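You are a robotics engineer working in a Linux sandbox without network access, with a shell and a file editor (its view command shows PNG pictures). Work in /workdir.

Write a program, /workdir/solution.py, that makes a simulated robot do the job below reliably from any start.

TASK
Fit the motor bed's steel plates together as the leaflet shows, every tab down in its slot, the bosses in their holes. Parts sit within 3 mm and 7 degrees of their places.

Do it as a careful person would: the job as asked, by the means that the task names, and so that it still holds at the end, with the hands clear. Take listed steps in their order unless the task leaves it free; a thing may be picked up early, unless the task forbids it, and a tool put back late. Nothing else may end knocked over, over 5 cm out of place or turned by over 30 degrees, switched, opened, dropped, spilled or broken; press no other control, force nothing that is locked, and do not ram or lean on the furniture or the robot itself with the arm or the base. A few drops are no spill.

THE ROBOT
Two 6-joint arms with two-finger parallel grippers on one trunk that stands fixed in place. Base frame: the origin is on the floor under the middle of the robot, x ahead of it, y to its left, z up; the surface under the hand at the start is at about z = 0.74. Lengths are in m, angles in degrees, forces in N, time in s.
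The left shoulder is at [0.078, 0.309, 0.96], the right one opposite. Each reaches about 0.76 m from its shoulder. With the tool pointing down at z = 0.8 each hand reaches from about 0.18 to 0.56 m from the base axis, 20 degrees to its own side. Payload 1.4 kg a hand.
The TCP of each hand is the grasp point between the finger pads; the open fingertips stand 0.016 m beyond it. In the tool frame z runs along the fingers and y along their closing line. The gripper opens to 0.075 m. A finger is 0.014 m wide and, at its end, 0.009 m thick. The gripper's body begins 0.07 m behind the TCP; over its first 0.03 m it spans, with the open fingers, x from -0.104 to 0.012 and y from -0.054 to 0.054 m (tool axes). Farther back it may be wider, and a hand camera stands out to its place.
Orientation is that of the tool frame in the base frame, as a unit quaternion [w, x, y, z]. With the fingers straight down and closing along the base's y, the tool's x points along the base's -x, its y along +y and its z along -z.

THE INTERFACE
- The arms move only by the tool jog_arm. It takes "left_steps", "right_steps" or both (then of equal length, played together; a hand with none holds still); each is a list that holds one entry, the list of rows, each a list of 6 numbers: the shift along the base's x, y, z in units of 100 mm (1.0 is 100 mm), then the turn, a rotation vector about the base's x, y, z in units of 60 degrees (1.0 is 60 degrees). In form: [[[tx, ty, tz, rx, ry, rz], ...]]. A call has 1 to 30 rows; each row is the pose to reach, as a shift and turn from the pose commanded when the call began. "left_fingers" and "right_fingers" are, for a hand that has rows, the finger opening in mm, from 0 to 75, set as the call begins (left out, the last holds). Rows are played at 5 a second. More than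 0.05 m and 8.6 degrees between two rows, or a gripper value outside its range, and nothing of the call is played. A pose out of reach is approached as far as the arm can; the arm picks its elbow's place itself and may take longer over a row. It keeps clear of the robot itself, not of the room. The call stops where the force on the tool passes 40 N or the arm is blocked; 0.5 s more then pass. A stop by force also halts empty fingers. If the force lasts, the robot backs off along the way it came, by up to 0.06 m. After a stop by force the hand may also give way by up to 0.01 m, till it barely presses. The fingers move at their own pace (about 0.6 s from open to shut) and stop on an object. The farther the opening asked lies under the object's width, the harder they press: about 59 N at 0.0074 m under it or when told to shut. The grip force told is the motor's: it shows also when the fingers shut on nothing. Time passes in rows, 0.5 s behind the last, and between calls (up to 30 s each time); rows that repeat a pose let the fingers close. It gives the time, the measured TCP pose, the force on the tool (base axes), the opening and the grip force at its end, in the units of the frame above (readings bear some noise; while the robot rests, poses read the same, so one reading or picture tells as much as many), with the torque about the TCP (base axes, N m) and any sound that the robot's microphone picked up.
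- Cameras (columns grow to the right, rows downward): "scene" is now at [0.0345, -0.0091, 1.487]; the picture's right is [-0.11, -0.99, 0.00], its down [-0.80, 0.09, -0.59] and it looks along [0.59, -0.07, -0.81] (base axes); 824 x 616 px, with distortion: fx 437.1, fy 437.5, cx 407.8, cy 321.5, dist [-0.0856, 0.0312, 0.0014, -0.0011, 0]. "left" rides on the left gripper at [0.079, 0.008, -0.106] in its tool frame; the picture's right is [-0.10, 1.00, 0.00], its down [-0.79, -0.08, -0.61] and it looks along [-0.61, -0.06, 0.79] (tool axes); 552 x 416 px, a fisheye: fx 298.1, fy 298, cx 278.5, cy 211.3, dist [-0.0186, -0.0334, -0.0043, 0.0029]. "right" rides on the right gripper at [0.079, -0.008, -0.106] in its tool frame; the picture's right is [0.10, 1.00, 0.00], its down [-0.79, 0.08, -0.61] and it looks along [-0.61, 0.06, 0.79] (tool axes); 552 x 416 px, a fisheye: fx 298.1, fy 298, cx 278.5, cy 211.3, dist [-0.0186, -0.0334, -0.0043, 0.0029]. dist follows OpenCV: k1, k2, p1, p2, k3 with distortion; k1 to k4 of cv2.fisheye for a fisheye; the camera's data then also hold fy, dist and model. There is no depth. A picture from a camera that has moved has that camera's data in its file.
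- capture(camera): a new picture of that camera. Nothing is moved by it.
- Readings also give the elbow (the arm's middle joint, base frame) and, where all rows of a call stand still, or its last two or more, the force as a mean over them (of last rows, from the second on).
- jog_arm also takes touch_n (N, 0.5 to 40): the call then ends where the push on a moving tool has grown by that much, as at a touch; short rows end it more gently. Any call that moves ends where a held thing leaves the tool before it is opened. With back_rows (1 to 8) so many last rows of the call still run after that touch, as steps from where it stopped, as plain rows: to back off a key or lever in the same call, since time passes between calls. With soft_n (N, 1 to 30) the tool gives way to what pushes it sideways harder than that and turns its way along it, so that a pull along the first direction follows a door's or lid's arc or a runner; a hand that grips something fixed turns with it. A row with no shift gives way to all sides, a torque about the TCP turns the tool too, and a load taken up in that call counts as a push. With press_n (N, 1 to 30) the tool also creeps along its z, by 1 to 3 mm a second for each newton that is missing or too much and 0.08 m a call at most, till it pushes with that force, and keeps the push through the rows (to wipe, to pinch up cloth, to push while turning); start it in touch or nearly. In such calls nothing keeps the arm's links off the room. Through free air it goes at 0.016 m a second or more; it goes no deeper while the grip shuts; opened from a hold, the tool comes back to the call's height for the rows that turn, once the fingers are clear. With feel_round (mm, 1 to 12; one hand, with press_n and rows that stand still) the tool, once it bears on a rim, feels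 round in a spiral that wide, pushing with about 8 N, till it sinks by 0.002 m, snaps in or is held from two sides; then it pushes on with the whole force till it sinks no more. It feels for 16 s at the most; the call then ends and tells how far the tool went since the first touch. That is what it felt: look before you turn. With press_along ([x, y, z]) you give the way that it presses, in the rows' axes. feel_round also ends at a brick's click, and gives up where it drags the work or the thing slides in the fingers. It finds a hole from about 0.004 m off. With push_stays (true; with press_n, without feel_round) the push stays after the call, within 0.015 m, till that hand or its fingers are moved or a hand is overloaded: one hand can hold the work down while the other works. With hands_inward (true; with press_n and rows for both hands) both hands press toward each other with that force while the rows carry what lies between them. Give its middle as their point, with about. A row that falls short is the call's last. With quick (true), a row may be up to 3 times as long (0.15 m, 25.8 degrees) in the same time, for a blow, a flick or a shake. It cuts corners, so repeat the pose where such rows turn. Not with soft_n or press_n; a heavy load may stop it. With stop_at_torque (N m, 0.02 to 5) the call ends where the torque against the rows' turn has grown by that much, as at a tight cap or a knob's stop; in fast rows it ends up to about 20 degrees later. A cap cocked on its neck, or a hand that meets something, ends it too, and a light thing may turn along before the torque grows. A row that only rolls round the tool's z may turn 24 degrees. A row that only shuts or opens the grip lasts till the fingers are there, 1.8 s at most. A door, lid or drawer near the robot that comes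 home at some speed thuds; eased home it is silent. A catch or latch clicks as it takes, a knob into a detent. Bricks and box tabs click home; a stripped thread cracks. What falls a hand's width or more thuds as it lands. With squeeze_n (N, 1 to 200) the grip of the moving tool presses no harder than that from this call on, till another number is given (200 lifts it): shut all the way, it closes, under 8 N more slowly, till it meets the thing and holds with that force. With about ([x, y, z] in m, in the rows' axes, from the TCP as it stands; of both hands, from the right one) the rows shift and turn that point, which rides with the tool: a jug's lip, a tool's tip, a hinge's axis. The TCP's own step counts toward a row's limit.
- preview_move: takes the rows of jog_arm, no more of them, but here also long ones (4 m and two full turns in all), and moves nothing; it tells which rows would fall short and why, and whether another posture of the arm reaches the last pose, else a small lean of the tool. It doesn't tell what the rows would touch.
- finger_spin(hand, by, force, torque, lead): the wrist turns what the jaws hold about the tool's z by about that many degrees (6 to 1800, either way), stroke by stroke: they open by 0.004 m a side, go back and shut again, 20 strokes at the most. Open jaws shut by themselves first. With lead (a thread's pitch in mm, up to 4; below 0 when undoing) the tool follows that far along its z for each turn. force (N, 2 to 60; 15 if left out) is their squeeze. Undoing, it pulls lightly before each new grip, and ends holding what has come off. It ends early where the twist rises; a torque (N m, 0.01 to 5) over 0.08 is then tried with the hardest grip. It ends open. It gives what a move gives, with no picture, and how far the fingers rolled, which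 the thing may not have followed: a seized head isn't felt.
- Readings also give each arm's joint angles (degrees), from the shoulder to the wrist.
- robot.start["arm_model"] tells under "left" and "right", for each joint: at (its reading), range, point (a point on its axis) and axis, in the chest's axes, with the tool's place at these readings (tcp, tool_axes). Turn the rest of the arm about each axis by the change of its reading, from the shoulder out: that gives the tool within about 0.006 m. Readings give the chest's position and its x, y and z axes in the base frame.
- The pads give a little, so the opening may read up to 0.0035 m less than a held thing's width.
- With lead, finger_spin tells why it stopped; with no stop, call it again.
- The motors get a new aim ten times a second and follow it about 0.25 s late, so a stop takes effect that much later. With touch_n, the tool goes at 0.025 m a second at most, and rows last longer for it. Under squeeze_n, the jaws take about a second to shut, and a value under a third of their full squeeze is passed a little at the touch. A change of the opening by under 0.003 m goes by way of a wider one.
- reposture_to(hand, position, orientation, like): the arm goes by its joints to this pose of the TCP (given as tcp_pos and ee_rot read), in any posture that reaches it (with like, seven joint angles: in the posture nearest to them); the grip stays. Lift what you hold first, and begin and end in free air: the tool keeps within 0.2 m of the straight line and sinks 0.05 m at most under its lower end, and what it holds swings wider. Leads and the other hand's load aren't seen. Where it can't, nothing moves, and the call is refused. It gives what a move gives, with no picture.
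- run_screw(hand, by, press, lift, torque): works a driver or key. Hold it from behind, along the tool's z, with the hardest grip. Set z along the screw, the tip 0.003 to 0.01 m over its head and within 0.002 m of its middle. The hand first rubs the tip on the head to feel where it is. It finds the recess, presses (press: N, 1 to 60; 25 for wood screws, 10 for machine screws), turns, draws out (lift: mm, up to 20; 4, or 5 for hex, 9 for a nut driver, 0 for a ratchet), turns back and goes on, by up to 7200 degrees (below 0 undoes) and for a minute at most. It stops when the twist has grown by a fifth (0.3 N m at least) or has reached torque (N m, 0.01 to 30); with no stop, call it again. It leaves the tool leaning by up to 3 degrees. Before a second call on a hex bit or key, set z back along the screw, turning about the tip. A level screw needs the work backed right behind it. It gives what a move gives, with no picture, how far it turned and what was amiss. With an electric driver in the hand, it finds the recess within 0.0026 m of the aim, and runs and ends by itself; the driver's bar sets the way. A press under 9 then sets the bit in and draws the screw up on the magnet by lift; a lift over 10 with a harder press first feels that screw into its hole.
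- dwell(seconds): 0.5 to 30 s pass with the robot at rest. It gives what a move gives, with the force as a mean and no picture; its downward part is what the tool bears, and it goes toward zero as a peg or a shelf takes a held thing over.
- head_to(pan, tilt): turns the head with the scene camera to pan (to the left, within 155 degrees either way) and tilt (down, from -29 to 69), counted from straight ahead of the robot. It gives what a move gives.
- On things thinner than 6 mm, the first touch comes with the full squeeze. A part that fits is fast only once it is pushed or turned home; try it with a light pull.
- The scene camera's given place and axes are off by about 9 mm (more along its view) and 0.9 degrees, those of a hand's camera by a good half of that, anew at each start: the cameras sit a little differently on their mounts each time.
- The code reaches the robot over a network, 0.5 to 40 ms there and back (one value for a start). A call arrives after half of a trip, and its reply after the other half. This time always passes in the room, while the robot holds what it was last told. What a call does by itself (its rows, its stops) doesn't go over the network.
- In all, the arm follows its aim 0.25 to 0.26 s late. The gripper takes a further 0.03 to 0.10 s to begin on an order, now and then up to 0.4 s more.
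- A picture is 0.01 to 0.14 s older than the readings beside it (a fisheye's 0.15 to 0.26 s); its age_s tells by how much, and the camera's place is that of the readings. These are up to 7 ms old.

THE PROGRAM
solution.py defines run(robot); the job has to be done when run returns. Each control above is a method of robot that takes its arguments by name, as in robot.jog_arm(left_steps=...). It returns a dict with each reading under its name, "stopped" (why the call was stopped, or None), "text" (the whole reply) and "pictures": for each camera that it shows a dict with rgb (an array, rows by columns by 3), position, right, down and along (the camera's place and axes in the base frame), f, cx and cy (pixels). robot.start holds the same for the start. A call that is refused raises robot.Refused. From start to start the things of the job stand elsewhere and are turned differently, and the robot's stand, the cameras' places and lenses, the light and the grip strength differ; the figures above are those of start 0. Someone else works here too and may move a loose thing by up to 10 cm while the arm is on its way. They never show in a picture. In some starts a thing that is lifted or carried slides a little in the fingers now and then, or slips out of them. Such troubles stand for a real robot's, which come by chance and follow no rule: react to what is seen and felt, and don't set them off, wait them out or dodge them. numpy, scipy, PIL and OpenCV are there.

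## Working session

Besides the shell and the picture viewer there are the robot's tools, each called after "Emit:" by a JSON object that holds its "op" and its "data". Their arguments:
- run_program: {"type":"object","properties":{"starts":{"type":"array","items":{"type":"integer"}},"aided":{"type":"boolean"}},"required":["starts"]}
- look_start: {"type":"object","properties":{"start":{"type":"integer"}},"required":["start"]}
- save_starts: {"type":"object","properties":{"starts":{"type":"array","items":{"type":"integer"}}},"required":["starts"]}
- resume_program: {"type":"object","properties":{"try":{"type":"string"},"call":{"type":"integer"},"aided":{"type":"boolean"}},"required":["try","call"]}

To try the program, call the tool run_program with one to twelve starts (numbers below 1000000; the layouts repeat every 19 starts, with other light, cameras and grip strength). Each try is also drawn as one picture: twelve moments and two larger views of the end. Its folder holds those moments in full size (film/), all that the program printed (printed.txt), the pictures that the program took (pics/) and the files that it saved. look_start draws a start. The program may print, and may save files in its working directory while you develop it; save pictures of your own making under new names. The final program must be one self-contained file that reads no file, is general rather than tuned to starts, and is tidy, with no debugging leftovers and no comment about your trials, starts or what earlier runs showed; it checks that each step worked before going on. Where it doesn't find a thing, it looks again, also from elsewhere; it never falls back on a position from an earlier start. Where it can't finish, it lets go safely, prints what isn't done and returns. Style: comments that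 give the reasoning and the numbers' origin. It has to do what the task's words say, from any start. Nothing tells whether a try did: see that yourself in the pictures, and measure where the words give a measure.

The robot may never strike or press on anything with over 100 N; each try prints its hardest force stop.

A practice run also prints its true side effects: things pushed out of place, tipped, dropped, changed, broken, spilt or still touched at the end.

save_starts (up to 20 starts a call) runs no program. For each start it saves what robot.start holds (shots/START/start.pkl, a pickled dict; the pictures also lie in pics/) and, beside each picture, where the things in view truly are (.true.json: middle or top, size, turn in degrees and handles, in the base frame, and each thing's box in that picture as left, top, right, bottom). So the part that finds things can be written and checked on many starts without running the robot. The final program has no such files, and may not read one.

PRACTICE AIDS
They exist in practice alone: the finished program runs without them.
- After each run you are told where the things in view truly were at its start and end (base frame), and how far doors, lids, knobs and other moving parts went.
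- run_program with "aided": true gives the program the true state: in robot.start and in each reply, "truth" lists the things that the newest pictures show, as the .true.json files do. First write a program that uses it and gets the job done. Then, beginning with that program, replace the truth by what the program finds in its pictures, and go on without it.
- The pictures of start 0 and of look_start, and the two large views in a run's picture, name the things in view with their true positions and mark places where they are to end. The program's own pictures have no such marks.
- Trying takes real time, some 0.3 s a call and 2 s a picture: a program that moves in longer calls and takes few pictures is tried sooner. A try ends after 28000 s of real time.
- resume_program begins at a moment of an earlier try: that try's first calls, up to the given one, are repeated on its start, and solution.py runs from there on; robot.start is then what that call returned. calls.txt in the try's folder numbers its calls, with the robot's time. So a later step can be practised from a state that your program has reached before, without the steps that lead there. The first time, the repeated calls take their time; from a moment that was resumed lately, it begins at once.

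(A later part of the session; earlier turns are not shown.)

Emit:
{"op": "run_program", "data": {"starts": [38,39,40,41,43,45,47,48,49,51]}}

```text
start 38: the program ran to its end; ended at 1416 s after 528 calls; force stops 0; side effects: none; picture: runs/024_start38/film.png
truly, at the start (base frame, m): square middle rib middle [0.537, 0.297, 0.779], turned -3.0 degrees; long rib middle [0.445, -0.342, 0.78], turned -11.0 degrees; sloped end rib middle [0.54, 0.349, 0.783], turned -3.0 degrees; lifting eye middle [0.407, -0.278, 0.78], turned -11.0 degrees; top rail middle [0.443, 0.068, 0.751], turned -2.0 degrees; square middle rib middle [0.534, 0.245, 0.779], turned -3.0 degrees; long rib middle [0.434, -0.396, 0.78], turned -11.0 degrees; sloped end rib middle [0.531, 0.193, 0.783], turned -3.0 degrees; lifting eye middle [0.505, -0.298, 0.78], turned -11.0 degrees; top rail middle [0.696, 0.051, 0.743], turned 83.0 degrees; round boss middle [0.386, -0.111, 0.758], turned 179.0 degrees; round boss middle [0.48, -0.016, 0.759], turned 86.0 degrees; round boss middle [0.546, -0.082, 0.751], turned 134.0 degrees; round boss middle [0.552, -0.205, 0.751], turned 1.0 degrees; sole plate middle [0.425, -0.035, 0.744], turned -90.0 degrees; long plate stand middle [0.445, -0.342, 0.753], turned -101.0 degrees
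truly, at the end (base frame, m): square middle rib middle [0.425, -0.01, 0.779], turned 0.0 degrees; long rib middle [0.397, -0.035, 0.772], turned 90.0 degrees; sloped end rib middle [0.425, -0.11, 0.776], turned 0.0 degrees; lifting eye middle [0.425, -0.16, 0.772], turned 0.0 degrees; top rail middle [0.378, -0.035, 0.807], turned -90.0 degrees; square middle rib middle [0.424, -0.06, 0.779], turned 0.0 degrees; long rib middle [0.453, -0.035, 0.772], turned 90.0 degrees; sloped end rib middle [0.425, 0.04, 0.776], turned 0.0 degrees; lifting eye middle [0.425, 0.09, 0.772], turned 1.0 degrees; top rail middle [0.47, -0.035, 0.807], turned 90.0 degrees; round boss middle [0.378, -0.085, 0.816], turned 50.0 degrees; round boss middle [0.47, 0.015, 0.816], turned 82.0 degrees; round boss middle [0.378, 0.015, 0.816], turned 157.0 degrees; round boss middle [0.47, -0.086, 0.816], turned -34.0 degrees; long plate stand middle [0.445, -0.342, 0.753], turned -101.0 degrees; short plate stand middle [0.536, 0.271, 0.753], turned -93.0 degrees

start 39: the program ran to its end; ended at 1520 s after 563 calls; force stops 1, the hardest at 40 N; side effects: none; picture: runs/024_start39/film.png
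truly, at the start (base frame, m): square middle rib middle [0.435, 0.298, 0.779], turned 5.0 degrees; long rib middle [0.469, -0.311, 0.78], turned -1.0 degrees; sloped end rib middle [0.431, 0.349, 0.783], turned 5.0 degrees; lifting eye middle [0.419, -0.255, 0.78], turned -1.0 degrees; top rail middle [0.481, -0.172, 0.751], turned 168.0 degrees; square middle rib middle [0.44, 0.246, 0.779], turned 5.0 degrees; long rib middle [0.468, -0.366, 0.78], turned -1.0 degrees; sloped end rib middle [0.444, 0.194, 0.783], turned 5.0 degrees; lifting eye middle [0.519, -0.256, 0.78], turned -1.0 degrees; top rail middle [0.658, 0.166, 0.757], turned -98.0 degrees; round boss middle [0.44, -0.071, 0.759], turned -19.0 degrees; round boss middle [0.675, -0.122, 0.751], turned 105.0 degrees; round boss middle [0.531, 0.043, 0.751], turned 164.0 degrees; round boss middle [0.401, -0.466, 0.751], turned 35.0 degrees; long plate stand middle [0.469, -0.311, 0.753], turned -91.0 degrees; sole plate middle [0.425, -0.035, 0.744], turned -90.0 degrees
truly, at the end (base frame, m): square middle rib middle [0.425, -0.01, 0.779], turned 0.0 degrees; long rib middle [0.453, -0.035, 0.772], turned 90.0 degrees; sloped end rib middle [0.425, 0.04, 0.776], turned 0.0 degrees; lifting eye middle [0.425, -0.16, 0.772], turned 0.0 degrees; top rail middle [0.47, -0.035, 0.807], turned 90.0 degrees; square middle rib middle [0.425, -0.06, 0.779], turned 0.0 degrees; long rib middle [0.397, -0.035, 0.772], turned 90.0 degrees; sloped end rib middle [0.425, -0.11, 0.776], turned 0.0 degrees; lifting eye middle [0.425, 0.09, 0.772], turned 0.0 degrees; top rail middle [0.378, -0.035, 0.807], turned -90.0 degrees; round boss middle [0.47, 0.016, 0.816], turned 8.0 degrees; round boss middle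 [0.378, 0.015, 0.816], turned 165.0 degrees; round boss middle [0.379, -0.085, 0.816], turned 131.0 degrees; round boss middle [0.47, -0.085, 0.816], turned 137.0 degrees; long plate stand middle [0.469, -0.311, 0.753], turned -91.0 degrees; short plate stand middle [0.437, 0.272, 0.753], turned -85.0 degrees
the left arm: stopped in row 25 (left hand): the force on the tool passed its limit at 40 N (the readings are from after the stop); the commanded pose is now the measured one
the top rail is not where it was
the right arm: the pose is out of reach

start 40: the program ran to its end; ended at 2619 s after 815 calls; force stops 0; side effects: none; picture: runs/024_start40/film.png
truly, at the start (base frame, m): square middle rib middle [0.507, 0.417, 0.779], turned -10.0 degrees; long rib middle [0.446, -0.271, 0.78], turned 7.0 degrees; sloped end rib middle [0.516, 0.468, 0.783], turned -10.0 degrees; lifting eye middle [0.389, -0.222, 0.78], turned 7.0 degrees; top rail middle [0.453, -0.039, 0.751], turned 23.0 degrees; square middle rib middle [0.498, 0.366, 0.779], turned -10.0 degrees; long rib middle [0.452, -0.325, 0.78], turned 7.0 degrees; sloped end rib middle [0.488, 0.315, 0.783], turned -10.0 degrees; lifting eye middle [0.489, -0.21, 0.78], turned 7.0 degrees; top rail middle [0.53, 0.103, 0.756], turned 24.0 degrees; round boss middle [0.538, -0.132, 0.751], turned -20.0 degrees; round boss middle [0.729, 0.014, 0.751], turned 180.0 degrees; round boss middle [0.733, -0.084, 0.751], turned -49.0 degrees; round boss middle [0.695, -0.169, 0.751], turned -132.0 degrees; long plate stand middle [0.446, -0.271, 0.753], turned -83.0 degrees; short plate stand middle [0.502, 0.391, 0.753], turned -100.0 degrees
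truly, at the end (base frame, m): square middle rib middle [0.507, 0.417, 0.779], turned -10.0 degrees; long rib middle [0.446, -0.271, 0.78], turned 7.0 degrees; sloped end rib middle [0.516, 0.468, 0.783], turned -10.0 degrees; lifting eye middle [0.389, -0.222, 0.78], turned 7.0 degrees; top rail middle [0.443, -0.521, 0.743], turned -29.0 degrees; square middle rib middle [0.498, 0.366, 0.779], turned -10.0 degrees; long rib middle [0.452, -0.325, 0.78], turned 7.0 degrees; sloped end rib middle [0.488, 0.315, 0.783], turned -10.0 degrees; lifting eye middle [0.489, -0.21, 0.78], turned 7.0 degrees; top rail middle [0.448, -0.433, 0.743], turned -18.0 degrees; round boss middle [0.538, -0.132, 0.751], turned -20.0 degrees; round boss middle [0.71, 0.048, 0.751], turned 150.0 degrees; round boss middle [0.689, -0.056, 0.75], turned -135.0 degrees; round boss middle [0.695, -0.169, 0.751], turned -132.0 degrees; short plate stand middle [0.502, 0.391, 0.753], turned -100.0 degrees; scrap tray middle [0.49, -0.79, 0.756], turned -90.0 degrees
the round boss is not where it was
a round boss is nowhere to be seen
a round boss is nowhere to be seen
a round boss is nowhere to be seen
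a round boss is nowhere to be seen
a round boss is nowhere to be seen
a round boss is nowhere to be seen
a round boss is nowhere to be seen
a round boss is nowhere to be seen
a round boss is nowhere to be seen
ine 2710, in checkpoint
    if os.path.exists('/workdir/v/stop') or time.time()-_T['t0']>float(open('/workdir/v/limit').read()): raise KeyboardInterrupt
                                                                                                         ^^^^^^^^^^^^^^^^^^^^^^^
KeyboardInterrupt

start 41: the program ran to its end; ended at 1756 s after 616 calls; force stops 0; side effects: none; picture: runs/024_start41/film.png
truly, at the start (base frame, m): square middle rib middle [0.332, 0.324, 0.779], turned -3.0 degrees; long rib middle [0.342, -0.291, 0.78], turned 3.0 degrees; sloped end rib middle [0.335, 0.376, 0.783], turned -3.0 degrees; lifting eye middle [0.289, -0.239, 0.78], turned 3.0 degrees; top rail middle [0.321, 0.115, 0.751], turned -32.0 degrees; square middle rib middle [0.329, 0.272, 0.779], turned -3.0 degrees; long rib middle [0.345, -0.346, 0.78], turned 3.0 degrees; sloped end rib middle [0.326, 0.221, 0.783], turned -3.0 degrees; lifting eye middle [0.389, -0.233, 0.78], turned 3.0 degrees; top rail middle [0.531, 0.185, 0.753], turned -4.0 degrees; round boss middle [0.567, -0.179, 0.751], turned -140.0 degrees; round boss middle [0.464, -0.023, 0.751], turned -17.0 degrees; round boss middle [0.456, -0.115, 0.75], turned 105.0 degrees; round boss middle [0.22, -0.074, 0.751], turned 124.0 degrees; sole plate middle [0.325, 0.015, 0.744], turned -90.0 degrees; short plate stand middle [0.33, 0.298, 0.753], turned -93.0 degrees
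truly, at the end (base frame, m): square middle rib middle [0.325, 0.04, 0.779], turned 0.0 degrees; long rib middle [0.353, 0.015, 0.772], turned 90.0 degrees; sloped end rib middle [0.325, -0.06, 0.776], turned 0.0 degrees; lifting eye middle [0.325, -0.11, 0.772], turned 0.0 degrees; top rail middle [0.37, 0.015, 0.808], turned -90.0 degrees; square middle rib middle [0.325, -0.01, 0.779], turned 0.0 degrees; long rib middle [0.297, 0.015, 0.772], turned 90.0 degrees; sloped end rib middle [0.325, 0.09, 0.776], turned 0.0 degrees; lifting eye middle [0.325, 0.14, 0.772], turned 0.0 degrees; top rail middle [0.278, 0.015, 0.808], turned -90.0 degrees; round boss middle [0.37, 0.064, 0.816], turned -67.0 degrees; round boss middle [0.278, -0.035, 0.816], turned 91.0 degrees; round boss middle [0.278, 0.064, 0.816], turned 168.0 degrees; sole plate middle [0.325, 0.015, 0.744], turned -90.0 degrees; rail rest middle [0.49, 0.096, 0.747], turned -92.0 degrees; short plate stand middle [0.33, 0.298, 0.753], turned -93.0 degrees
the round boss is not where it was
no clear way for the left arm
no clear way for the left arm
no clear way for the left arm
no clear way for the left arm

start 43: the program ran to its end; ended at 2594 s after 776 calls; force stops 0; side effects: none; picture: runs/024_start43/film.png
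truly, at the start (base frame, m): square middle rib middle [0.492, 0.322, 0.779], turned -4.0 degrees; long rib middle [0.51, -0.277, 0.78], turned -5.0 degrees; sloped end rib middle [0.496, 0.374, 0.783], turned -4.0 degrees; lifting eye middle [0.464, -0.218, 0.78], turned -5.0 degrees; top rail middle [0.45, 0.116, 0.751], turned -175.0 degrees; square middle rib middle [0.488, 0.27, 0.779], turned -4.0 degrees; long rib middle [0.505, -0.332, 0.78], turned -5.0 degrees; sloped end rib middle [0.483, 0.218, 0.783], turned -4.0 degrees; lifting eye middle [0.564, -0.226, 0.78], turned -5.0 degrees; top rail middle [0.706, 0.14, 0.755], turned 102.0 degrees; round boss middle [0.721, -0.088, 0.751], turned -7.0 degrees; round boss middle [0.66, -0.296, 0.751], turned 109.0 degrees; round boss middle [0.596, -0.001, 0.751], turned -1.0 degrees; round boss middle [0.612, -0.157, 0.751], turned 52.0 degrees; short plate stand middle [0.49, 0.296, 0.753], turned -94.0 degrees; long plate stand middle [0.51, -0.277, 0.753], turned -95.0 degrees
truly, at the end (base frame, m): square middle rib middle [0.492, 0.322, 0.779], turned -4.0 degrees; long rib middle [0.51, -0.277, 0.78], turned -5.0 degrees; sloped end rib middle [0.496, 0.374, 0.783], turned -4.0 degrees; lifting eye middle [0.464, -0.218, 0.78], turned -5.0 degrees; top rail middle [0.516, -0.424, 0.743], turned 166.0 degrees; square middle rib middle [0.488, 0.27, 0.779], turned -4.0 degrees; long rib middle [0.505, -0.332, 0.78], turned -5.0 degrees; sloped end rib middle [0.483, 0.218, 0.783], turned -4.0 degrees; lifting eye middle [0.564, -0.226, 0.78], turned -5.0 degrees; top rail middle [0.579, 0.425, 0.743], turned 133.0 degrees; round boss middle [0.719, -0.09, 0.751], turned -10.0 degrees; round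 boss middle [0.66, -0.296, 0.751], turned 109.0 degrees; round boss middle [0.596, -0.001, 0.751], turned -1.0 degrees; round boss middle [0.612, -0.157, 0.751], turned 52.0 degrees; short plate stand middle [0.49, 0.296, 0.753], turned -94.0 degrees
the top rail is not where it was
the round boss is not where it was
a round boss is nowhere to be seen
a round boss is nowhere to be seen
a round boss is nowhere to be seen
a round boss is nowhere to be seen
a round boss is nowhere to be seen
a round boss is nowhere to be seen
a round boss is nowhere to be seen
a round boss is nowhere to be seen
a round boss is nowhere to be seen
ine 2710, in checkpoint
    if os.path.exists('/workdir/v/stop') or time.time()-_T['t0']>float(open('/workdir/v/limit').read()): raise KeyboardInterrupt
                                                                                                         ^^^^^^^^^^^^^^^^^^^^^^^
KeyboardInterrupt

start 45: the program ran to its end; ended at 2499 s after 749 calls; force stops 0; side effects: none; picture: runs/024_start45/film.png
truly, at the start (base frame, m): square middle rib middle [0.448, 0.32, 0.779], turned 1.0 degrees; long rib middle [0.48, -0.321, 0.78], turned -2.0 degrees; sloped end rib middle [0.447, 0.372, 0.783], turned 1.0 degrees; lifting eye middle [0.431, -0.265, 0.78], turned -2.0 degrees; top rail middle [0.559, -0.044, 0.751], turned -135.0 degrees; square middle rib middle [0.45, 0.268, 0.779], turned 1.0 degrees; long rib middle [0.478, -0.376, 0.78], turned -2.0 degrees; sloped end rib middle [0.451, 0.216, 0.783], turned 1.0 degrees; lifting eye middle [0.531, -0.268, 0.78], turned -2.0 degrees; top rail middle [0.741, 0.077, 0.743], turned 90.0 degrees; round boss middle [0.519, 0.182, 0.75], turned 179.0 degrees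; round boss middle [0.805, -0.238, 0.751], turned -14.0 degrees; round boss middle [0.361, -0.087, 0.751], turned -82.0 degrees; round boss middle [0.546, 0.064, 0.759], turned -178.0 degrees; long plate stand middle [0.48, -0.321, 0.753], turned -92.0 degrees; sole plate middle [0.475, 0.015, 0.744], turned -90.0 degrees
truly, at the end (base frame, m): square middle rib middle [0.448, 0.32, 0.779], turned 1.0 degrees; long rib middle [0.48, -0.321, 0.78], turned -2.0 degrees; sloped end rib middle [0.447, 0.372, 0.783], turned 1.0 degrees; lifting eye middle [0.431, -0.265, 0.78], turned -2.0 degrees; top rail middle [0.502, -0.481, 0.743], turned 158.0 degrees; square middle rib middle [0.45, 0.268, 0.779], turned 1.0 degrees; long rib middle [0.478, -0.376, 0.78], turned -2.0 degrees; sloped end rib middle [0.451, 0.216, 0.783], turned 1.0 degrees; lifting eye middle [0.531, -0.268, 0.78], turned -2.0 degrees; top rail middle [0.683, 0.262, 0.743], turned 149.0 degrees; round boss middle [0.416, 0.452, 0.75], turned -68.0 degrees; round boss middle [0.686, -0.241, 0.751], turned -21.0 degrees; round boss middle [0.361, -0.087, 0.751], turned -82.0 degrees; round boss middle [0.442, -0.183, 0.751], turned 152.0 degrees; short plate stand middle [0.449, 0.294, 0.753], turned -89.0 degrees; long plate stand middle [0.48, -0.321, 0.753], turned -92.0 degrees
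the round boss is not where it was
a round boss is nowhere to be seen
a round boss is nowhere to be seen
a round boss is nowhere to be seen
a round boss is nowhere to be seen
a round boss is nowhere to be seen
a round boss is nowhere to be seen
a round boss is nowhere to be seen
a round boss is nowhere to be seen
a round boss is nowhere to be seen
the round boss is not where it was
a round boss is nowhere to be seen
ine 2710, in checkpoint
    if os.path.exists('/workdir/v/stop') or time.time()-_T['t0']>float(open('/workdir/v/limit').read()): raise KeyboardInterrupt
                                                                                                         ^^^^^^^^^^^^^^^^^^^^^^^
KeyboardInterrupt

start 47: the program ran to its end; ended at 1693 s after 617 calls; force stops 0; side effects: none; picture: runs/024_start47/film.png
truly, at the start (base frame, m): square middle rib middle [0.478, 0.351, 0.779], turned 24.0 degrees; long rib middle [0.453, -0.25, 0.78], turned -3.0 degrees; sloped end rib middle [0.457, 0.398, 0.783], turned 24.0 degrees; lifting eye middle [0.406, -0.193, 0.78], turned -3.0 degrees; top rail middle [0.577, -0.074, 0.755], turned -9.0 degrees; square middle rib middle [0.499, 0.303, 0.779], turned 24.0 degrees; long rib middle [0.45, -0.305, 0.78], turned -3.0 degrees; sloped end rib middle [0.52, 0.256, 0.783], turned 24.0 degrees; lifting eye middle [0.505, -0.198, 0.78], turned -3.0 degrees; top rail middle [0.705, 0.127, 0.743], turned 92.0 degrees; round boss middle [0.398, 0.053, 0.759], turned -114.0 degrees; round boss middle [0.382, 0.127, 0.759], turned 39.0 degrees; round boss middle [0.32, -0.006, 0.75], turned 91.0 degrees; round boss middle [0.314, -0.129, 0.75], turned -92.0 degrees; sole plate middle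 [0.425, 0.015, 0.744], turned -90.0 degrees; long plate stand middle [0.453, -0.25, 0.753], turned -93.0 degrees
truly, at the end (base frame, m): square middle rib middle [0.424, 0.04, 0.779], turned 0.0 degrees; long rib middle [0.397, 0.015, 0.772], turned 90.0 degrees; sloped end rib middle [0.425, 0.09, 0.776], turned 0.0 degrees; lifting eye middle [0.425, -0.11, 0.772], turned 0.0 degrees; top rail middle [0.378, 0.015, 0.807], turned -90.0 degrees; square middle rib middle [0.424, -0.01, 0.779], turned 0.0 degrees; long rib middle [0.453, 0.015, 0.772], turned 90.0 degrees; sloped end rib middle [0.425, -0.06, 0.776], turned 0.0 degrees; lifting eye middle [0.425, 0.14, 0.772], turned 0.0 degrees; top rail middle [0.47, 0.016, 0.807], turned 90.0 degrees; round boss middle [0.47, 0.065, 0.816], turned -108.0 degrees; round boss middle [0.471, -0.034, 0.816], turned -71.0 degrees; round boss middle [0.378, -0.035, 0.816], turned -101.0 degrees; round boss middle [0.378, 0.065, 0.816], turned 106.0 degrees; short plate stand middle [0.488, 0.328, 0.753], turned -66.0 degrees; long plate stand middle [0.453, -0.25, 0.753], turned -93.0 degrees
the top rail slipped out of the fingers
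the top rail slipped out of the fingers

start 48: the program ran to its end; ended at 2329 s after 793 calls; force stops 0; side effects: none; picture: runs/024_start48/film.png
truly, at the start (base frame, m): square middle rib middle [0.351, 0.38, 0.779], turned -7.0 degrees; long rib middle [0.351, -0.288, 0.78], turned 9.0 degrees; sloped end rib middle [0.357, 0.431, 0.783], turned -7.0 degrees; lifting eye middle [0.293, -0.241, 0.78], turned 9.0 degrees; top rail middle [0.386, -0.011, 0.751], turned 6.0 degrees; square middle rib middle [0.345, 0.328, 0.779], turned -7.0 degrees; long rib middle [0.359, -0.342, 0.78], turned 9.0 degrees; sloped end rib middle [0.338, 0.276, 0.783], turned -7.0 degrees; lifting eye middle [0.392, -0.226, 0.78], turned 9.0 degrees; top rail middle [0.444, 0.058, 0.755], turned -177.0 degrees; round boss middle [0.218, -0.082, 0.75], turned 84.0 degrees; round boss middle [0.336, 0.122, 0.759], turned -146.0 degrees; round boss middle [0.576, -0.055, 0.751], turned -151.0 degrees; round boss middle [0.459, -0.13, 0.751], turned 90.0 degrees; rail rest middle [0.495, 0.105, 0.747], turned -90.0 degrees; sole plate middle [0.325, 0.015, 0.744], turned -90.0 degrees
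truly, at the end (base frame, m): square middle rib middle [0.324, -0.01, 0.779], turned 0.0 degrees; long rib middle [0.353, 0.015, 0.772], turned 90.0 degrees; sloped end rib middle [0.325, -0.06, 0.776], turned 0.0 degrees; lifting eye middle [0.325, -0.11, 0.772], turned 0.0 degrees; top rail middle [0.37, 0.015, 0.808], turned 90.0 degrees; square middle rib middle [0.325, 0.04, 0.779], turned 0.0 degrees; long rib middle [0.297, 0.015, 0.772], turned 90.0 degrees; sloped end rib middle [0.325, 0.09, 0.776], turned 0.0 degrees; lifting eye middle [0.325, 0.14, 0.772], turned 0.0 degrees; top rail middle [0.278, 0.015, 0.808], turned -90.0 degrees; round boss middle [0.218, -0.082, 0.75], turned 84.0 degrees; round boss middle [0.37, 0.065, 0.816], turned -49.0 degrees; round boss middle [0.278, -0.035, 0.816], turned -114.0 degrees; round boss middle [0.37, -0.035, 0.816], turned -84.0 degrees; short plate stand middle [0.348, 0.354, 0.753], turned -97.0 degrees; long plate stand middle [0.351, -0.288, 0.753], turned -81.0 degrees
the top rail slipped out of the fingers
the round boss cannot be taken as it lies
a round boss is nowhere to be seen
a round boss is nowhere to be seen
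the round boss cannot be taken as it lies
a round boss is nowhere to be seen
a round boss is nowhere to be seen
ine 2710, in checkpoint
    if os.path.exists('/workdir/v/stop') or time.time()-_T['t0']>float(open('/workdir/v/limit').read()): raise KeyboardInterrupt
                                                                                                         ^^^^^^^^^^^^^^^^^^^^^^^
KeyboardInterrupt

start 49: the program ran to its end; ended at 1550 s after 587 calls; force stops 0; side effects: none; picture: runs/024_start49/film.png
truly, at the start (base frame, m): square middle rib middle [0.477, 0.254, 0.779], turned 0.0 degrees; long rib middle [0.423, -0.408, 0.78], turned -5.0 degrees; sloped end rib middle [0.477, 0.306, 0.783], turned 0.0 degrees; lifting eye middle [0.378, -0.349, 0.78], turned -5.0 degrees; top rail middle [0.379, -0.041, 0.751], turned 138.0 degrees; square middle rib middle [0.476, 0.202, 0.779], turned 0.0 degrees; long rib middle [0.418, -0.463, 0.78], turned -5.0 degrees; sloped end rib middle [0.476, 0.15, 0.783], turned 0.0 degrees; lifting eye middle [0.478, -0.358, 0.78], turned -5.0 degrees; top rail middle [0.658, -0.028, 0.75], turned 122.0 degrees; round boss middle [0.674, 0.154, 0.751], turned 44.0 degrees; round boss middle [0.688, -0.31, 0.751], turned -122.0 degrees; round boss middle [0.419, -0.199, 0.759], turned 66.0 degrees; round boss middle [0.558, -0.237, 0.751], turned -116.0 degrees; short plate stand middle [0.476, 0.228, 0.753], turned -90.0 degrees; long plate stand middle [0.423, -0.408, 0.753], turned -95.0 degrees
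truly, at the end (base frame, m): square middle rib middle [0.425, -0.06, 0.779], turned 0.0 degrees; long rib middle [0.453, -0.085, 0.772], turned 90.0 degrees; sloped end rib middle [0.425, -0.01, 0.776], turned 0.0 degrees; lifting eye middle [0.425, -0.21, 0.772], turned 0.0 degrees; top rail middle [0.47, -0.085, 0.808], turned 90.0 degrees; square middle rib middle [0.425, -0.11, 0.779], turned 0.0 degrees; long rib middle [0.397, -0.085, 0.772], turned 90.0 degrees; sloped end rib middle [0.425, -0.16, 0.776], turned 0.0 degrees; lifting eye middle [0.425, 0.04, 0.772], turned 0.0 degrees; top rail middle [0.378, -0.085, 0.808], turned 90.0 degrees; round boss middle [0.378, -0.034, 0.816], turned 66.0 degrees; round boss middle [0.378, -0.135, 0.816], turned -29.0 degrees; round boss middle [0.47, -0.134, 0.816], turned 85.0 degrees; round boss middle [0.47, -0.035, 0.816], turned -72.0 degrees; long plate stand middle [0.423, -0.408, 0.753], turned -95.0 degrees; large gear middle [0.375, 0.83, 0.751], turned 180.0 degrees
the top rail cannot be taken as it lies

start 51: the program ran to its end; ended at 1563 s after 595 calls; force stops 0; side effects: none; picture: runs/024_start51/film.png
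truly, at the start (base frame, m): square middle rib middle [0.517, 0.284, 0.779], turned -3.0 degrees; long rib middle [0.488, -0.354, 0.78], turned -6.0 degrees; sloped end rib middle [0.52, 0.336, 0.783], turned -3.0 degrees; lifting eye middle [0.444, -0.294, 0.78], turned -6.0 degrees; top rail middle [0.717, 0.139, 0.743], turned -73.0 degrees; square middle rib middle [0.514, 0.232, 0.779], turned -3.0 degrees; long rib middle [0.482, -0.409, 0.78], turned -6.0 degrees; sloped end rib middle [0.511, 0.18, 0.783], turned -3.0 degrees; lifting eye middle [0.543, -0.305, 0.78], turned -6.0 degrees; top rail middle [0.446, -0.031, 0.751], turned -141.0 degrees; round boss middle [0.746, -0.091, 0.751], turned 13.0 degrees; round boss middle [0.407, -0.179, 0.759], turned -178.0 degrees; round boss middle [0.491, -0.169, 0.759], turned 64.0 degrees; round boss middle [0.542, -0.2, 0.759], turned 94.0 degrees; short plate stand middle [0.515, 0.258, 0.753], turned -93.0 degrees; long plate stand middle [0.488, -0.354, 0.753], turned -96.0 degrees
truly, at the end (base frame, m): square middle rib middle [0.474, -0.06, 0.779], turned 0.0 degrees; long rib middle [0.503, -0.085, 0.772], turned 90.0 degrees; sloped end rib middle [0.475, -0.01, 0.776], turned 0.0 degrees; lifting eye middle [0.475, -0.21, 0.772], turned 0.0 degrees; top rail middle [0.428, -0.085, 0.807], turned -90.0 degrees; square middle rib middle [0.474, -0.11, 0.779], turned 0.0 degrees; long rib middle [0.447, -0.085, 0.772], turned 90.0 degrees; sloped end rib middle [0.475, -0.16, 0.776], turned 0.0 degrees; lifting eye middle [0.475, 0.04, 0.772], turned 0.0 degrees; top rail middle [0.52, -0.085, 0.807], turned -90.0 degrees; round boss middle [0.428, -0.034, 0.816], turned -11.0 degrees; round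 boss middle [0.429, -0.135, 0.816], turned -76.0 degrees; round boss middle [0.52, -0.035, 0.816], turned 149.0 degrees; round boss middle [0.52, -0.136, 0.816], turned -177.0 degrees; long plate stand middle [0.488, -0.354, 0.753], turned -96.0 degrees; large gear middle [0.425, 0.83, 0.751], turned 180.0 degrees
```

```bash
cd /workdir && cat src/gg_search.py && cut -c1-200 runs/024_start40/trace.txt | head -90
```

```text
# --------------------------------------------------------------------------------------
# Looking again, when a part has slipped or something has been moved.
# --------------------------------------------------------------------------------------

def level_frame(thing):
    return pose(thing.middle) @ turn(EZ, heading(thing.pose[:3, 0]))


def lying(thing):
    return thing.shape is BOSS and abs(thing.pose[2, 2]) < 0.7


def find_near(bench, views, thing, search, turns=(0,)):
    """Fit a part within `search` of where it is believed to be; the fit, and the part stays put if it is poor."""
    before, frame = thing.pose, level_frame(thing)
    spread = spreads((4, 4, 0.8), (1, 1, 8 * lying(thing)) if thing.shape is BOSS else (4, 0.7, 3))
    offsets = grid(max(1.2 * MM, search / 14), search, search, 0)
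    if bench.holder(thing):       # in the other hand it rests on nothing
        spread, offsets = spreads(4, 2), offsets @ views[0].pose[:3, :3].T
    elif len(turns) > 1:
        spread = np.maximum(spread, spreads((search / MM, search / MM, 0), (0, 0, max(turns))))
    result = refit(views, thing, bench.things, spread, frame, [about(thing.middle, turn(EZ, a)) for a in turns], offsets)
    trace('near', thing.shape.name, result.six * UNITS, result.support, result.count)  #DEV
    result.good = result.support > 0.42 and result.count >= 25
    if not result.good:
        thing.pose = before
    return result


def look_around(bench, spots):
    """Pictures of the spots from two sides with each free hand, and one from the head."""
    views = []
    for arm in bench.arms.values():
        bench.park(arm)
    try:
        bench.floor = TALLEST
        for arm in bench.arms.values():
            for spot in spots if arm.held is None else ():
                way = spot - SHOULDER[arm.hand][:2]
                for swing in (-35, 35) if np.linalg.norm(way) < 0.8 else ():
                    steep = np.interp(np.linalg.norm(way), (0.35, 0.65), (-5, -35))
                    views += bench.look_at(arm, np.r_[spot, TABLE], heading(way) + swing, steep)
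            bench.park(arm)
    finally:
        bench.floor = TABLE
    return views + [bench.look("scene")]


def around_spot(bench, spot, reach):
    return np.clip([spot - reach, spot + reach], *bench.region)


def review(bench, views):
    """Go over all that these views should show. What has moved is followed, or noted as missing."""
    for base in [bench.sole] + [thing for thing in bench.fixtures if thing.shape is not LEAFLET]:
        group = [base] + (bench.fitted if base is bench.sole else
                          [thing for thing in bench.loose if base.shape in STANDS and base.nearest(thing.probes, 4 * MM) < 3 * MM])
        frame, others = pose([*base.pose[:2, 3], TABLE]), [thing for thing in bench.things if thing not in group]
        result = fit(clearest(views, base.middle, 4), group, frame, FLAT, others, gap=5)
        motion = result.motion
        if result.count >= 80 and result.support < 0.42:
            edge_map = EdgeMap(views, around_spot(bench, frame[:2, 3], 0.3), others)
            place, result = find_fixture(edge_map, placed(group, inverse(frame)), range(-45, 46, 3), others)
            motion = place @ inverse(frame)
        if base in bench.missing and result.support >= 0.42:
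            bench.missing.remove(base)
        trace('review', base.shape.name, to_six(inverse(frame) @ motion @ frame) * UNITS, result.support, result.count)  #DEV
        for thing in group if result.count >= 80 and result.support >= 0.42 else ():
            thing.pose = motion @ thing.pose
            thing.home = None if thing.home is None else motion @ thing.home
    for thing in [thing for thing in bench.loose + bench.fitted if not bench.holder(thing)]:
        near = [view for view in clearest(views, thing.middle, 3) if np.linalg.norm(thing.middle - view.eye) < 0.42]
        if sum(len(Edges(view, [thing], bench.things)) for view in near) >= 90:
            before = thing.pose
            if not find_near(bench, near, thing, 4 * MM).good:
                lose(bench, thing)
            elif thing in bench.fitted:
                thing.pose = before


def lose(bench, thing):
    trace('LOSE', thing.shape.name, thing.middle)  #DEV
    for things in (bench.loose, bench.fitted, bench.missing):
        if thing in things:
            things.remove(thing)
    thing.home = None
    bench.missing.append(thing)


def find_missing(bench, views, regions):
    """First where each missing part would most likely have fallen, then anywhere in the regions."""
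    def known(thing):
        bench.missing.remove(thing)
        bench.loose.append(thing)
        trace('FOUND', thing.shape.name, thing.middle, thing.pose[2, :3])  #DEV
        show('found', clearest(views, thing.middle, 2), [thing], bench.things)  #DEV
    for thing in list(bench.missing):
        for guess in thing.likely:
            trial = Thing(thing.shape, guess)
            result = find_near(bench, clearest(views, trial.middle, 3), trial, 14 * MM)
            if result.good and result.support > CONVINCING and not trial.overlaps(bench.things):
                thing.pose = trial.pose
                known(thing)
                break
    for region, shape in itertools.product(regions, PARTS):
        wanted = [thing for thing in bench.missing if thing.shape is shape]
        for thing, (match, found) in zip(wanted, find_parts(views, shape, bench.things, len(wanted), region) if wanted else ()):
            trace('candidate', shape.name, found.middle, found.pose[2, :3], match)  #DEV
            if match > CONVINCING:
                thing.pose = found.pose
                known(thing)
            elif match > 0.4:     # worth a closer look
                thing.pose = found.pose


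def search(bench):
    """Look for the missing parts: from where the hands are, then closely, then all over the bench."""
    near = [arm for arm in bench.arms.values() if np.linalg.norm(arm.tool[:3, 3] - bench.missing[0].middle) < 0.2]
    find_missing(bench, [bench.look(arm.hand) for arm in near], [])
    everywhere = [bench.sole.pose[:2, 3] + [x, y] for y in both_ways(0.13, 0.42) for x in (-0.04, 0.2)]
    views = []
    for wide in (False, True, False):
        if bench.missing:
            spot = bench.missing[0].middle[:2]
            views += look_around(bench, everywhere if wide else [spot])
            review(bench, views)
            find_missing(bench, views, [bench.region if wide else around_spot(bench, spot, 0.26)])
    if bench.missing:
        raise Trouble(f"a {bench.missing[0].shape.name} is nowhere to be seen")
44 short plate stand [0.499 0.404 0.740] 0.61
44 long plate stand [0.452 -0.260 0.740] 0.61
44 rail rest [0.597 0.168 0.740] 0.54
44 boss block [0.619 -0.072 0.740] 0.86
44 sloped end rib [-0.18 -0.23 -0.00 -0.20 -0.07 0.05] 0.68
44 sloped end rib [0.00 0.02 0.32 -0.11 -0.09 -0.05] 0.65
44 square middle rib [0.07 -0.28 0.60 -0.30 -0.08 -0.06] 0.70
44 square middle rib [0.24 -0.08 0.34 -0.23 -0.11 -0.18] 0.70
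44 long rib [0.18 -0.05 -0.37 -0.13 -0.11 0.03] 0.68
44 long rib [0.32 -0.19 -0.58 -0.13 -0.17 0.06] 0.74
44 lifting eye [-0.10 0.26 -0.26 0.12 0.01 -0.12] 0.64
44 lifting eye [-0.14 -0.92 0.20 -1.38 0.03 0.91] 0.65
44 (top rail [0.456 -0.028 0.751] 0.75) (top rail [0.531 0.115 0.756] 0.69)
44 (round boss [0.700 -0.155 0.751] 0.67) (round boss [0.736 -0.070 0.751] 0.63) (round boss [0.543 -0.120 0.751] 0.62) (round boss [0.732 0.028 0.752] 0.60)
44 checkpoint 44 t 96.50 wall 268 cpu 51 MB 325
44 TAKE top rail right 4.83 34.00 [7.66 0.00 -12.65 0.00 -50.00 0.00]
47 near top rail [-0.12 -0.14 -0.18 0.32 0.16 0.01] 0.85 257
49 miss [-0.25 0.35 2.55 0.06 -0.11 0.27]
50 width 33.20
51 PUT top rail [0.453 -0.420 0.743] [0.00 0.00 1.00]
57 let go, spring [-0.00 1.10 -0.10 -0.03 0.11 0.07]
59 near top rail [-0.18 -0.11 0.43 0.18 -0.09 -0.00] 0.82 253
59 checkpoint 58 t 161.30 wall 318 cpu 53 MB 325
59 TAKE top rail right 3.68 34.00 [1.74 0.00 -13.97 0.00 -10.00 0.00]
61 near top rail [0.26 0.12 -0.41 -0.26 0.02 0.05] 0.89 330
63 miss [-0.06 0.31 0.74 0.09 -0.14 0.00]
64 width 33.30
65 PUT top rail [0.453 -0.510 0.743] [0.00 0.00 1.00]
71 let go, spring [0.00 -0.10 0.09 -0.03 0.12 -0.08]
73 near top rail [0.40 0.13 0.25 -0.67 -0.34 0.19] 0.80 369
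73 checkpoint 72 t 195.00 wall 363 cpu 58 MB 325
73 NUDGE round boss right -45 [0.742 -0.070 0.763] [-0.050 0.000 0.000]
75 near round boss [0.96 1.42 -0.18 1.18 0.44 0.00] 0.60 138
77   over [2.14 0.98 9.19 0.01 -0.61 -0.08]
78   drawn [-50.00 0.00 0.00] miss [-3.36 -4.08 -23.58] [0.40 -1.20 2.20]
81 near round boss [-3.30 22.13 1.62 -0.01 0.94 -0.01] 0.43 131
81 checkpoint 80 t 223.70 wall 413 cpu 69 MB 325
81 NUDGE round boss left -45 [0.737 0.025 0.764] [-0.043 0.025 0.000]
86 near round boss [4.44 0.37 -0.16 0.31 0.47 0.00] 0.55 145
88   over [2.65 -0.34 11.23 -0.44 -0.78 0.35]
89   drawn [-43.30 25.00 0.00] miss [-12.96 -0.18 -23.84] [8.60 -4.40 1.80]
92 near round boss [16.47 11.82 1.22 0.41 -0.23 -0.00] 0.27 138
92 TROUBLE the round boss is not where it was
92 LOSE round boss [0.680 0.052 0.752]
92 checkpoint 91 t 263.40 wall 481 cpu 82 MB 325
93 near round boss [3.19 0.01 0.63 0.10 -0.60 0.00] 0.25 107
108 review sole plate [0.07 0.00 0.00 0.00 0.00 -0.01] 0.83 415
108 review short plate stand [0.11 -0.43 0.00 0.00 0.00 0.28] 0.60 570
108 review long plate stand [-0.24 1.40 0.00 0.00 0.00 0.10] 0.58 782
108 review rail rest [0.46 0.21 0.00 0.00 0.00 0.48] 0.65 600
108 review boss block [0.47 -0.24 0.00 0.00 0.00 0.03] 0.58 552
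108 near round boss [0.78 1.15 -0.16 0.24 0.01 -0.00] 0.63 156
108 near round boss [6.87 -2.66 -1.49 -0.38 0.01 -0.00] 0.36 208
108 LOSE round boss [0.687 -0.051 0.753]
108 near round boss [0.72 -0.12 0.95 0.52 0.85 0.00] 0.58 242
108 near round boss [10.99 -4.45 0.80 0.17 0.04 -0.00] 0.19 190
108 near round boss [9.33 11.35 1.81 0.22 -0.10 -0.00] 0.24 185
108 candidate round boss [0.693 -0.042 0.750] [-1.00 -0.00 -0.01] 0.56
108 FOUND round boss [0.693 -0.042 0.750] [-1.00 -0.00 -0.01]
108 candidate round boss [0.709 0.060 0.748] [-1.00 0.00 0.04] 0.39
165 review sole plate [-0.00 -0.01 0.00 0.00 0.00 -0.00] 0.85 943
165 review short plate stand [-0.51 -0.68 0.00 0.00 0.00 -0.52] 0.51 2369
165 review long plate stand [0.34 -1.29 0.00 0.00 0.00 -0.07] 0.63 2768
165 review rail rest [-0.62 -0.11 0.00 0.00 0.00 -0.03] 0.63 738
165 review boss block [-0.05 0.26 0.00 0.00 0.00 -0.15] 0.62 672
165 near sloped end rib [0.21 0.35 -0.05 0.49 0.22 -0.03] 0.75 554
165 near sloped end rib [-0.50 -0.61 -0.26 -0.16 -0.06 0.48] 0.69 434
165 near square middle rib [-0.12 0.41 -0.58 0.98 0.25 0.15] 0.71 581
165 near square middle rib [-0.41 0.11 -0.48 0.43 0.47 0.51] 0.65 393
165 near long rib [-0.32 -0.10 0.11 -0.31 0.26 -0.14] 0.67 661
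165 near long rib [0.10 0.13 -0.11 -0.13 0.19 0.00] 0.79 716
165 near lifting eye [0.04 -0.03 -0.18 -0.31 0.15 0.24] 0.66 463
165 near lifting eye [-0.36 1.34 0.74 -2.22 0.01 0.11] 0.59 439
165 near top rail [-0.45 -0.02 -1.17 0.71 0.31 0.10] 0.85 436
165 near top rail [0.31 -0.39 -1.25 -0.27 0.01 0.07] 0.81 792
165 near round boss [-0.46 -0.53 0.33 0.44 -0.01 0.00] 0.68 241
165 near round boss [-0.37 0.02 -0.02 0.68 0.73 0.00] 0.67 275
165 near round boss [-0.05 -0.03 -0.05 -0.29 -0.58 0.17] 0.51 219
165 near round boss [10.88 14.11 1.11 0.10 -0.14 0.00] 0.27 193
165 candidate round boss [0.712 0.064 0.752] [-1.00 -0.00 0.02] 0.39
179 review sole plate [0.00 0.00 0.00 0.00 0.00 -0.00] 0.85 943
179 review short plate stand [0.01 -0.03 0.00 0.00 0.00 -0.09] 0.53 2367
179 review long plate stand [0.06 -0.06 0.00 0.00 0.00 0.01] 0.62 2771
179 review rail rest [0.02 0.10 0.00 0.00 0.00 0.02] 0.63 654
179 review boss block [0.15 -0.03 0.00 0.00 0.00 0.04] 0.68 720
179 near sloped end rib [0.15 -0.03 -0.01 -0.01 0.00 0.10] 0.75 555
179 near sloped end rib [-0.13 -0.07 -0.02 -0.06 0.00 0.12] 0.69 436
179 near square middle rib [0.06 -0.03 -0.00 -0.00 0.00 0.09] 0.71 579
179 near square middle rib [-0.04 0.08 -0.01 0.24 0.03 0.08] 0.65 393
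179 near long rib [-0.06 0.06 0.00 -0.02 0.02 -0.01] 0.67 660
```

```bash
cd /workdir && ls runs/024_start40 | tr '\n' ' ' | cut -c1-1500; echo; cat mont.py; cat src/g_survey.py
```

```text
calls.txt cp178.pkl cp261.pkl cp344.pkl cp427.pkl cp44.pkl cp510.pkl cp58.pkl cp593.pkl cp669.pkl cp72.pkl cp738.pkl cp80.pkl cp91.pkl film film.png log.pkl pics printed.txt s0092_check.jpg s0092_check.pkl s0108_found.jpg s0108_found.pkl solution.py trace.txt 

import sys,cv2,numpy as np,glob,os
def mont(files,out,cols=3,scale=1.0):
    ims=[]
    for f in files:
        im=cv2.imread(f) if isinstance(f,str) else f
        im=cv2.resize(im,None,fx=scale,fy=scale,interpolation=cv2.INTER_CUBIC if scale>1 else cv2.INTER_AREA)
        if isinstance(f,str): cv2.putText(im,os.path.basename(f)[:-4],(5,15),0,0.5,(0,255,255),1)
        ims.append(im)
    H=max(i.shape[0] for i in ims);W=max(i.shape[1] for i in ims)
    ims=[cv2.copyMakeBorder(i,0,H-i.shape[0],0,W-i.shape[1],0) for i in ims]
    while len(ims)%cols: ims.append(ims[0]*0)
    cv2.imwrite(out,np.vstack([np.hstack(ims[i:i+cols]) for i in range(0,len(ims),cols)]))
if __name__=='__main__':
    mont(sys.argv[4:],sys.argv[1],int(sys.argv[2]),float(sys.argv[3]))


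# --------------------------------------------------------------------------------------
# Finding the parts.
# --------------------------------------------------------------------------------------

def standing(shape, x, y):
    """A plate in the groove at y of a stand, its lowest point on the 8 mm board."""
    return Thing(shape, shift(x * MM, y * MM, 8 * MM - shape.box[0, 2]))


STANDS = {SHORT_STAND: [standing(END_RIB, 0, y) for y in both_ways(78)] + [standing(MIDDLE_RIB, 0, y) for y in both_ways(26)],
          LONG_STAND: [standing(LONG_RIB, 0, y) for y in (0, -55)] + [standing(EYE, x, 55) for x in both_ways(50)]}
FLAT = spreads((6, 6, 0), (0, 0, 3))
CONVINCING = 0.55                 # true fits find 0.6 to 0.9 of their edges, false ones about 0.3


def placed(things, place):
    return [Thing(thing.shape, place @ thing.pose) for thing in things]


def clearest(views, point, count):
    """The views that show this point largest."""
    seeing = [view for view in views if (point - view.eye) @ view.pose[:3, 2] > 0 and view.shows(view.project(point))]
    return sorted(seeing, key=lambda view: np.linalg.norm(point - view.eye) / view.focal[0])[:count]


def refit(views, thing, others, spread, frame, motions=None, offsets=None):
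    """Fit a thing near where it is believed to be, and move it there. Motions and offsets widen the search."""
    gap, hits = 2 if thing.shape in (BOSS, EYE) else 3, [(0, np.eye(4))]
    if offsets is not None:
        hits += scan([Edges(view, [thing], others, gap) for view in views], motions or [np.eye(4)], offsets, 1.5, apart=3 * MM)
    result = best_fit(views, [thing], frame, spread, others, hits, reach=(6, 4, 2.5, 1.5, 1, 1), gap=gap)
    thing.pose = result.motion @ thing.pose
    return result


def find_fixture(edge_map, things, yaws, known):
    """The pose at which these things, which stand level on the bench, match best, and the fit there."""
    poses = [shift(z=TABLE) @ turn(EZ, yaw) for yaw in yaws]
    fits = []
    for _, place in edge_map.find(*top_edges(things, 110), poses):
        result = fit(clearest(edge_map.views, place[:3, 3], 5), placed(things, place), place, FLAT, known,
                     reach=(6, 4, 4, 2.5, 1.5, 1), gap=5)
        fits.append((result.motion @ place, result))
    return max(fits, key=lambda entry: entry[1].support * min(entry[1].count, 300))


def find_leaflet(view, sole):
    """It stands somewhere behind the work and leans back by 30 degrees."""
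    foot = pose(sole.pose[:3, 3] + [0.37, 0, -8 * MM])
    leaflet = Thing(LEAFLET, foot @ turn(EY, -60))
    turns = [about(foot[:3, 3], turn(EZ, yaw)) for yaw in range(-16, 17, 2)]
    starts = scan([Edges(view, [leaflet])], turns, grid(4 * MM, 0.12, 0.2, 0), 2.0)
    leaflet.pose = best_fit([view], [leaflet], foot, spreads((100, 100, 2), (0, 2, 10)), (), starts).motion @ leaflet.pose
    return leaflet


def resting(shape, roll, pitch, base, yaws):
    """Poses over the origin with the shape tilted so (degrees), and its lowest point `base` mm above the bench."""
    tilt = turn(EY, pitch) @ turn(EX, roll)
    return [shift(z=TABLE + base * MM - apply(tilt, shape.points)[:, 2].min()) @ turn(EZ, yaw) @ tilt for yaw in yaws]


def settle(views, thing, others):
    """Fit a roughly placed part; how well it then matches (0 if it sinks into another thing or floats)."""
    spread, gap = {RAIL: (spreads(5, (10, 4, 3)), 4), BOSS: (spreads(3, (2, 2, 8)), 2)}.get(thing.shape, (spreads(5, (8, 6, 4)), 3))
    frame = pose(thing.middle, None if thing.shape is BOSS else thing.pose[:3, :3])
    result = fit(clearest(views, thing.middle, 5), [thing], frame, spread, others, reach=(5, 3.5, 2.5, 1.5, 1), gap=gap)
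    thing.pose = result.motion @ thing.pose
    if result.count < 40 or thing.overlaps(others) or abs(Obstacles(others).clearance([thing])) > 3 * MM:
        return 0.0
    if thing.shape is BOSS:
        return result.support
    # A seam in the bench would do for the long edges, so the short ones have to match as well.
    long = np.abs(np.vstack([edges.tangents for edges in result.sets]) @ thing.pose[:3, 0]) > 0.8
    return min(result.each[group].sum() / (group.sum() + 4) for group in (long, ~long))


def distinct(found):
    """Of (match, thing) pairs, the best that leave each other room."""
    kept = []
    for match, thing in sorted(found, key=lambda entry: -entry[0]):
        if match > 0 and not thing.overlaps([t for _, t in kept]):
            kept.append((match, thing))
    return kept


# How a rail or a plate may come to lie, the likeliest first: roll, pitch and the height of its lowest point. The sole
# plate is 8 mm high, the block and the rest about 13, the stands 26 and the ribs in their places 64.
RAIL_LIES = [(0, 0, 8), (0, 0, 0), (0, 0, 13), (25, 0, 1), (0, 8, 0), (0, 0, 66), (0, 0, 26), (0, 16, 2), (0, 24, 4), (0, 32, 4),
             (50, 0, 2), (90, 0, 2)]
PLATE_LIES = ([(90, 0, base) for base in (0, 8, 26, 64)] + [(0, 0, 8)]
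              + [(roll, 0, base) for roll in (70, 110, 50, 130, 30, 15, 155, 180) for base in (4, 20)]
              + [(roll, pitch, 3) for pitch in (12, 24, 38) for roll in (90, 65, 115, 0)])


def find_flat_part(views, shape, known, region):
    """The likeliest rail or plate that is not among the known things, and how well it matches."""
    edge_map, best = EdgeMap(views, region, known), (0.0, None)
    for lie in RAIL_LIES if shape is RAIL else PLATE_LIES:
        poses = resting(shape, *lie, range(0, 360, 4 if shape is RAIL else 6))
        edges = top_edges([Thing(shape, poses[0])], 70)
        # A row of holes also matches one hole further on, and a long edge of anything matches all along itself.
        for _, motion in edge_map.find(*edges, [place @ inverse(poses[0]) for place in poses], [15 * MM] * 2 + [0.07] * 6):
            thing = Thing(shape, motion @ poses[0])
            best = max(best, (settle(views, thing, known), thing), key=lambda entry: entry[0])
            if best[0] > 0.62:
                return best
    return best


def surfaces(spot, things):
    """Heights over the bench of what a small thing near this spot may rest on."""
    columns = spot + grid(8 * MM, 8 * MM, 8 * MM)
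    levels = np.arange(0.5, 80) * MM
    points = np.c_[np.repeat(columns, len(levels), 0), np.tile(TABLE + levels, len(columns))]
    inside = np.any([thing.shape.distance(apply(inverse(thing.pose), points)) < 0 for thing in things], 0)
    tops = (inside.reshape(len(columns), -1) * (levels + 0.5 * MM)).max(1)
    heights, votes = np.unique(np.round(tops / (4 * MM)) * 4 * MM, return_counts=True)
    return heights[np.argsort(-votes)[:2]]


def boss_at(views, spot, known, reach=13 * MM):
    """The likeliest boss near a spot, on its spigot, on its side or on its head, and how well it matches."""
    views, offsets = clearest(views, np.r_[spot, TABLE + 12 * MM], 4), grid(1.5 * MM, reach, reach, 0)
    near = [thing for thing in known if np.linalg.norm(thing.middle[:2] - spot) < thing.shape.radius + 0.12]
    best = (0.0, None)
    for tilt, yaws in ((0, [0]), (90, range(0, 360, 20)), (180, [0])):
        hits = []
        for height in surfaces(spot, known):
            for place in resting(BOSS, 0, tilt, height / MM, yaws):
                boss = Thing(BOSS, shift(*spot) @ place)
                sets = [Edges(view, [boss], near, 2) for view in views]
                hits += [(score, motion @ boss.pose) for score, motion in scan(sets, [np.eye(4)], offsets, 1.0, 1)]
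        for _, place in sorted(hits, key=lambda hit: -hit[0])[:3]:
            boss = Thing(BOSS, place)
            # A boss on its head looks much like one on its spigot, and is far less likely.
            best = max(best, (settle(views, boss, known) - 0.06 * (tilt == 180), boss), key=lambda entry: entry[0])
        if best[0] > 0.67:
            break
    return best


def find_bosses(views, known, count, region):
    found = []
    for spot in EdgeMap(views, region, known).spots(count + 7):
        found = distinct(found + [boss_at(views, spot, known)])
        if sum(match > 0.6 for match, _ in found) >= count:
            break
    return found


def find_parts(views, shape, known, count, region):
    """Up to so many parts of one shape, as (match, thing) pairs."""
    if shape is BOSS:
        return find_bosses(views, known, count, region)[:count]
    found = []
    for _ in range(count):
        found = distinct(found + [find_flat_part(views, shape, known + [thing for _, thing in found], region)])
    return found


def survey(bench):
    """Find everything on the bench, and learn on the way where the hands truly go."""
    for arm in bench.arms.values():
        bench.park(arm)
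    views = [bench.find_sole()]
    for arm in bench.arms.values():
        views += bench.calibrate(arm)
    leaflet = find_leaflet(views[0], bench.sole)
    bench.wall = leaflet.pose[0, 3] + 0.04
    known = [bench.sole, leaflet]
    for shape, turns in ((SHORT_STAND, 180), (LONG_STAND, 360), (REST, 180), (BLOCK, 180)):
        things = [Thing(shape, np.eye(4))] + STANDS.get(shape, [])
        place, result = find_fixture(EdgeMap(views, bench.region, known), things, range(0, turns, 3), known)
        known += placed(things, place)
        trace(shape.name, place[:3, 3], result.support)  #DEV
    for thing in known:
        if thing.shape in PLATES:     # they lean in their grooves
            result = refit(clearest(views, thing.middle, 5), thing, known, spreads((4, 1, 0.3), (5, 0.2, 0.7)), thing.pose)
            trace(thing.shape.name, result.six * UNITS, result.support)  #DEV
    for shape, count in ((RAIL, 2), (BOSS, 4)):
        found = find_parts(views, shape, known, count, bench.region)
        trace(*[(t.shape.name, t.middle.round(3), round(m, 2)) for m, t in found])  #DEV
        found += [(0, Thing(shape, bench.sole.pose)) for _ in range(count - len(found))]
        known += [thing for match, thing in found if match >= CONVINCING]
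        bench.missing += [thing for match, thing in found if match < CONVINCING]
    bench.loose = [thing for thing in known if thing.shape in PARTS]
    bench.fixtures += [thing for thing in known[1:] if thing.shape not in PARTS]
    bench.floor = TABLE
```

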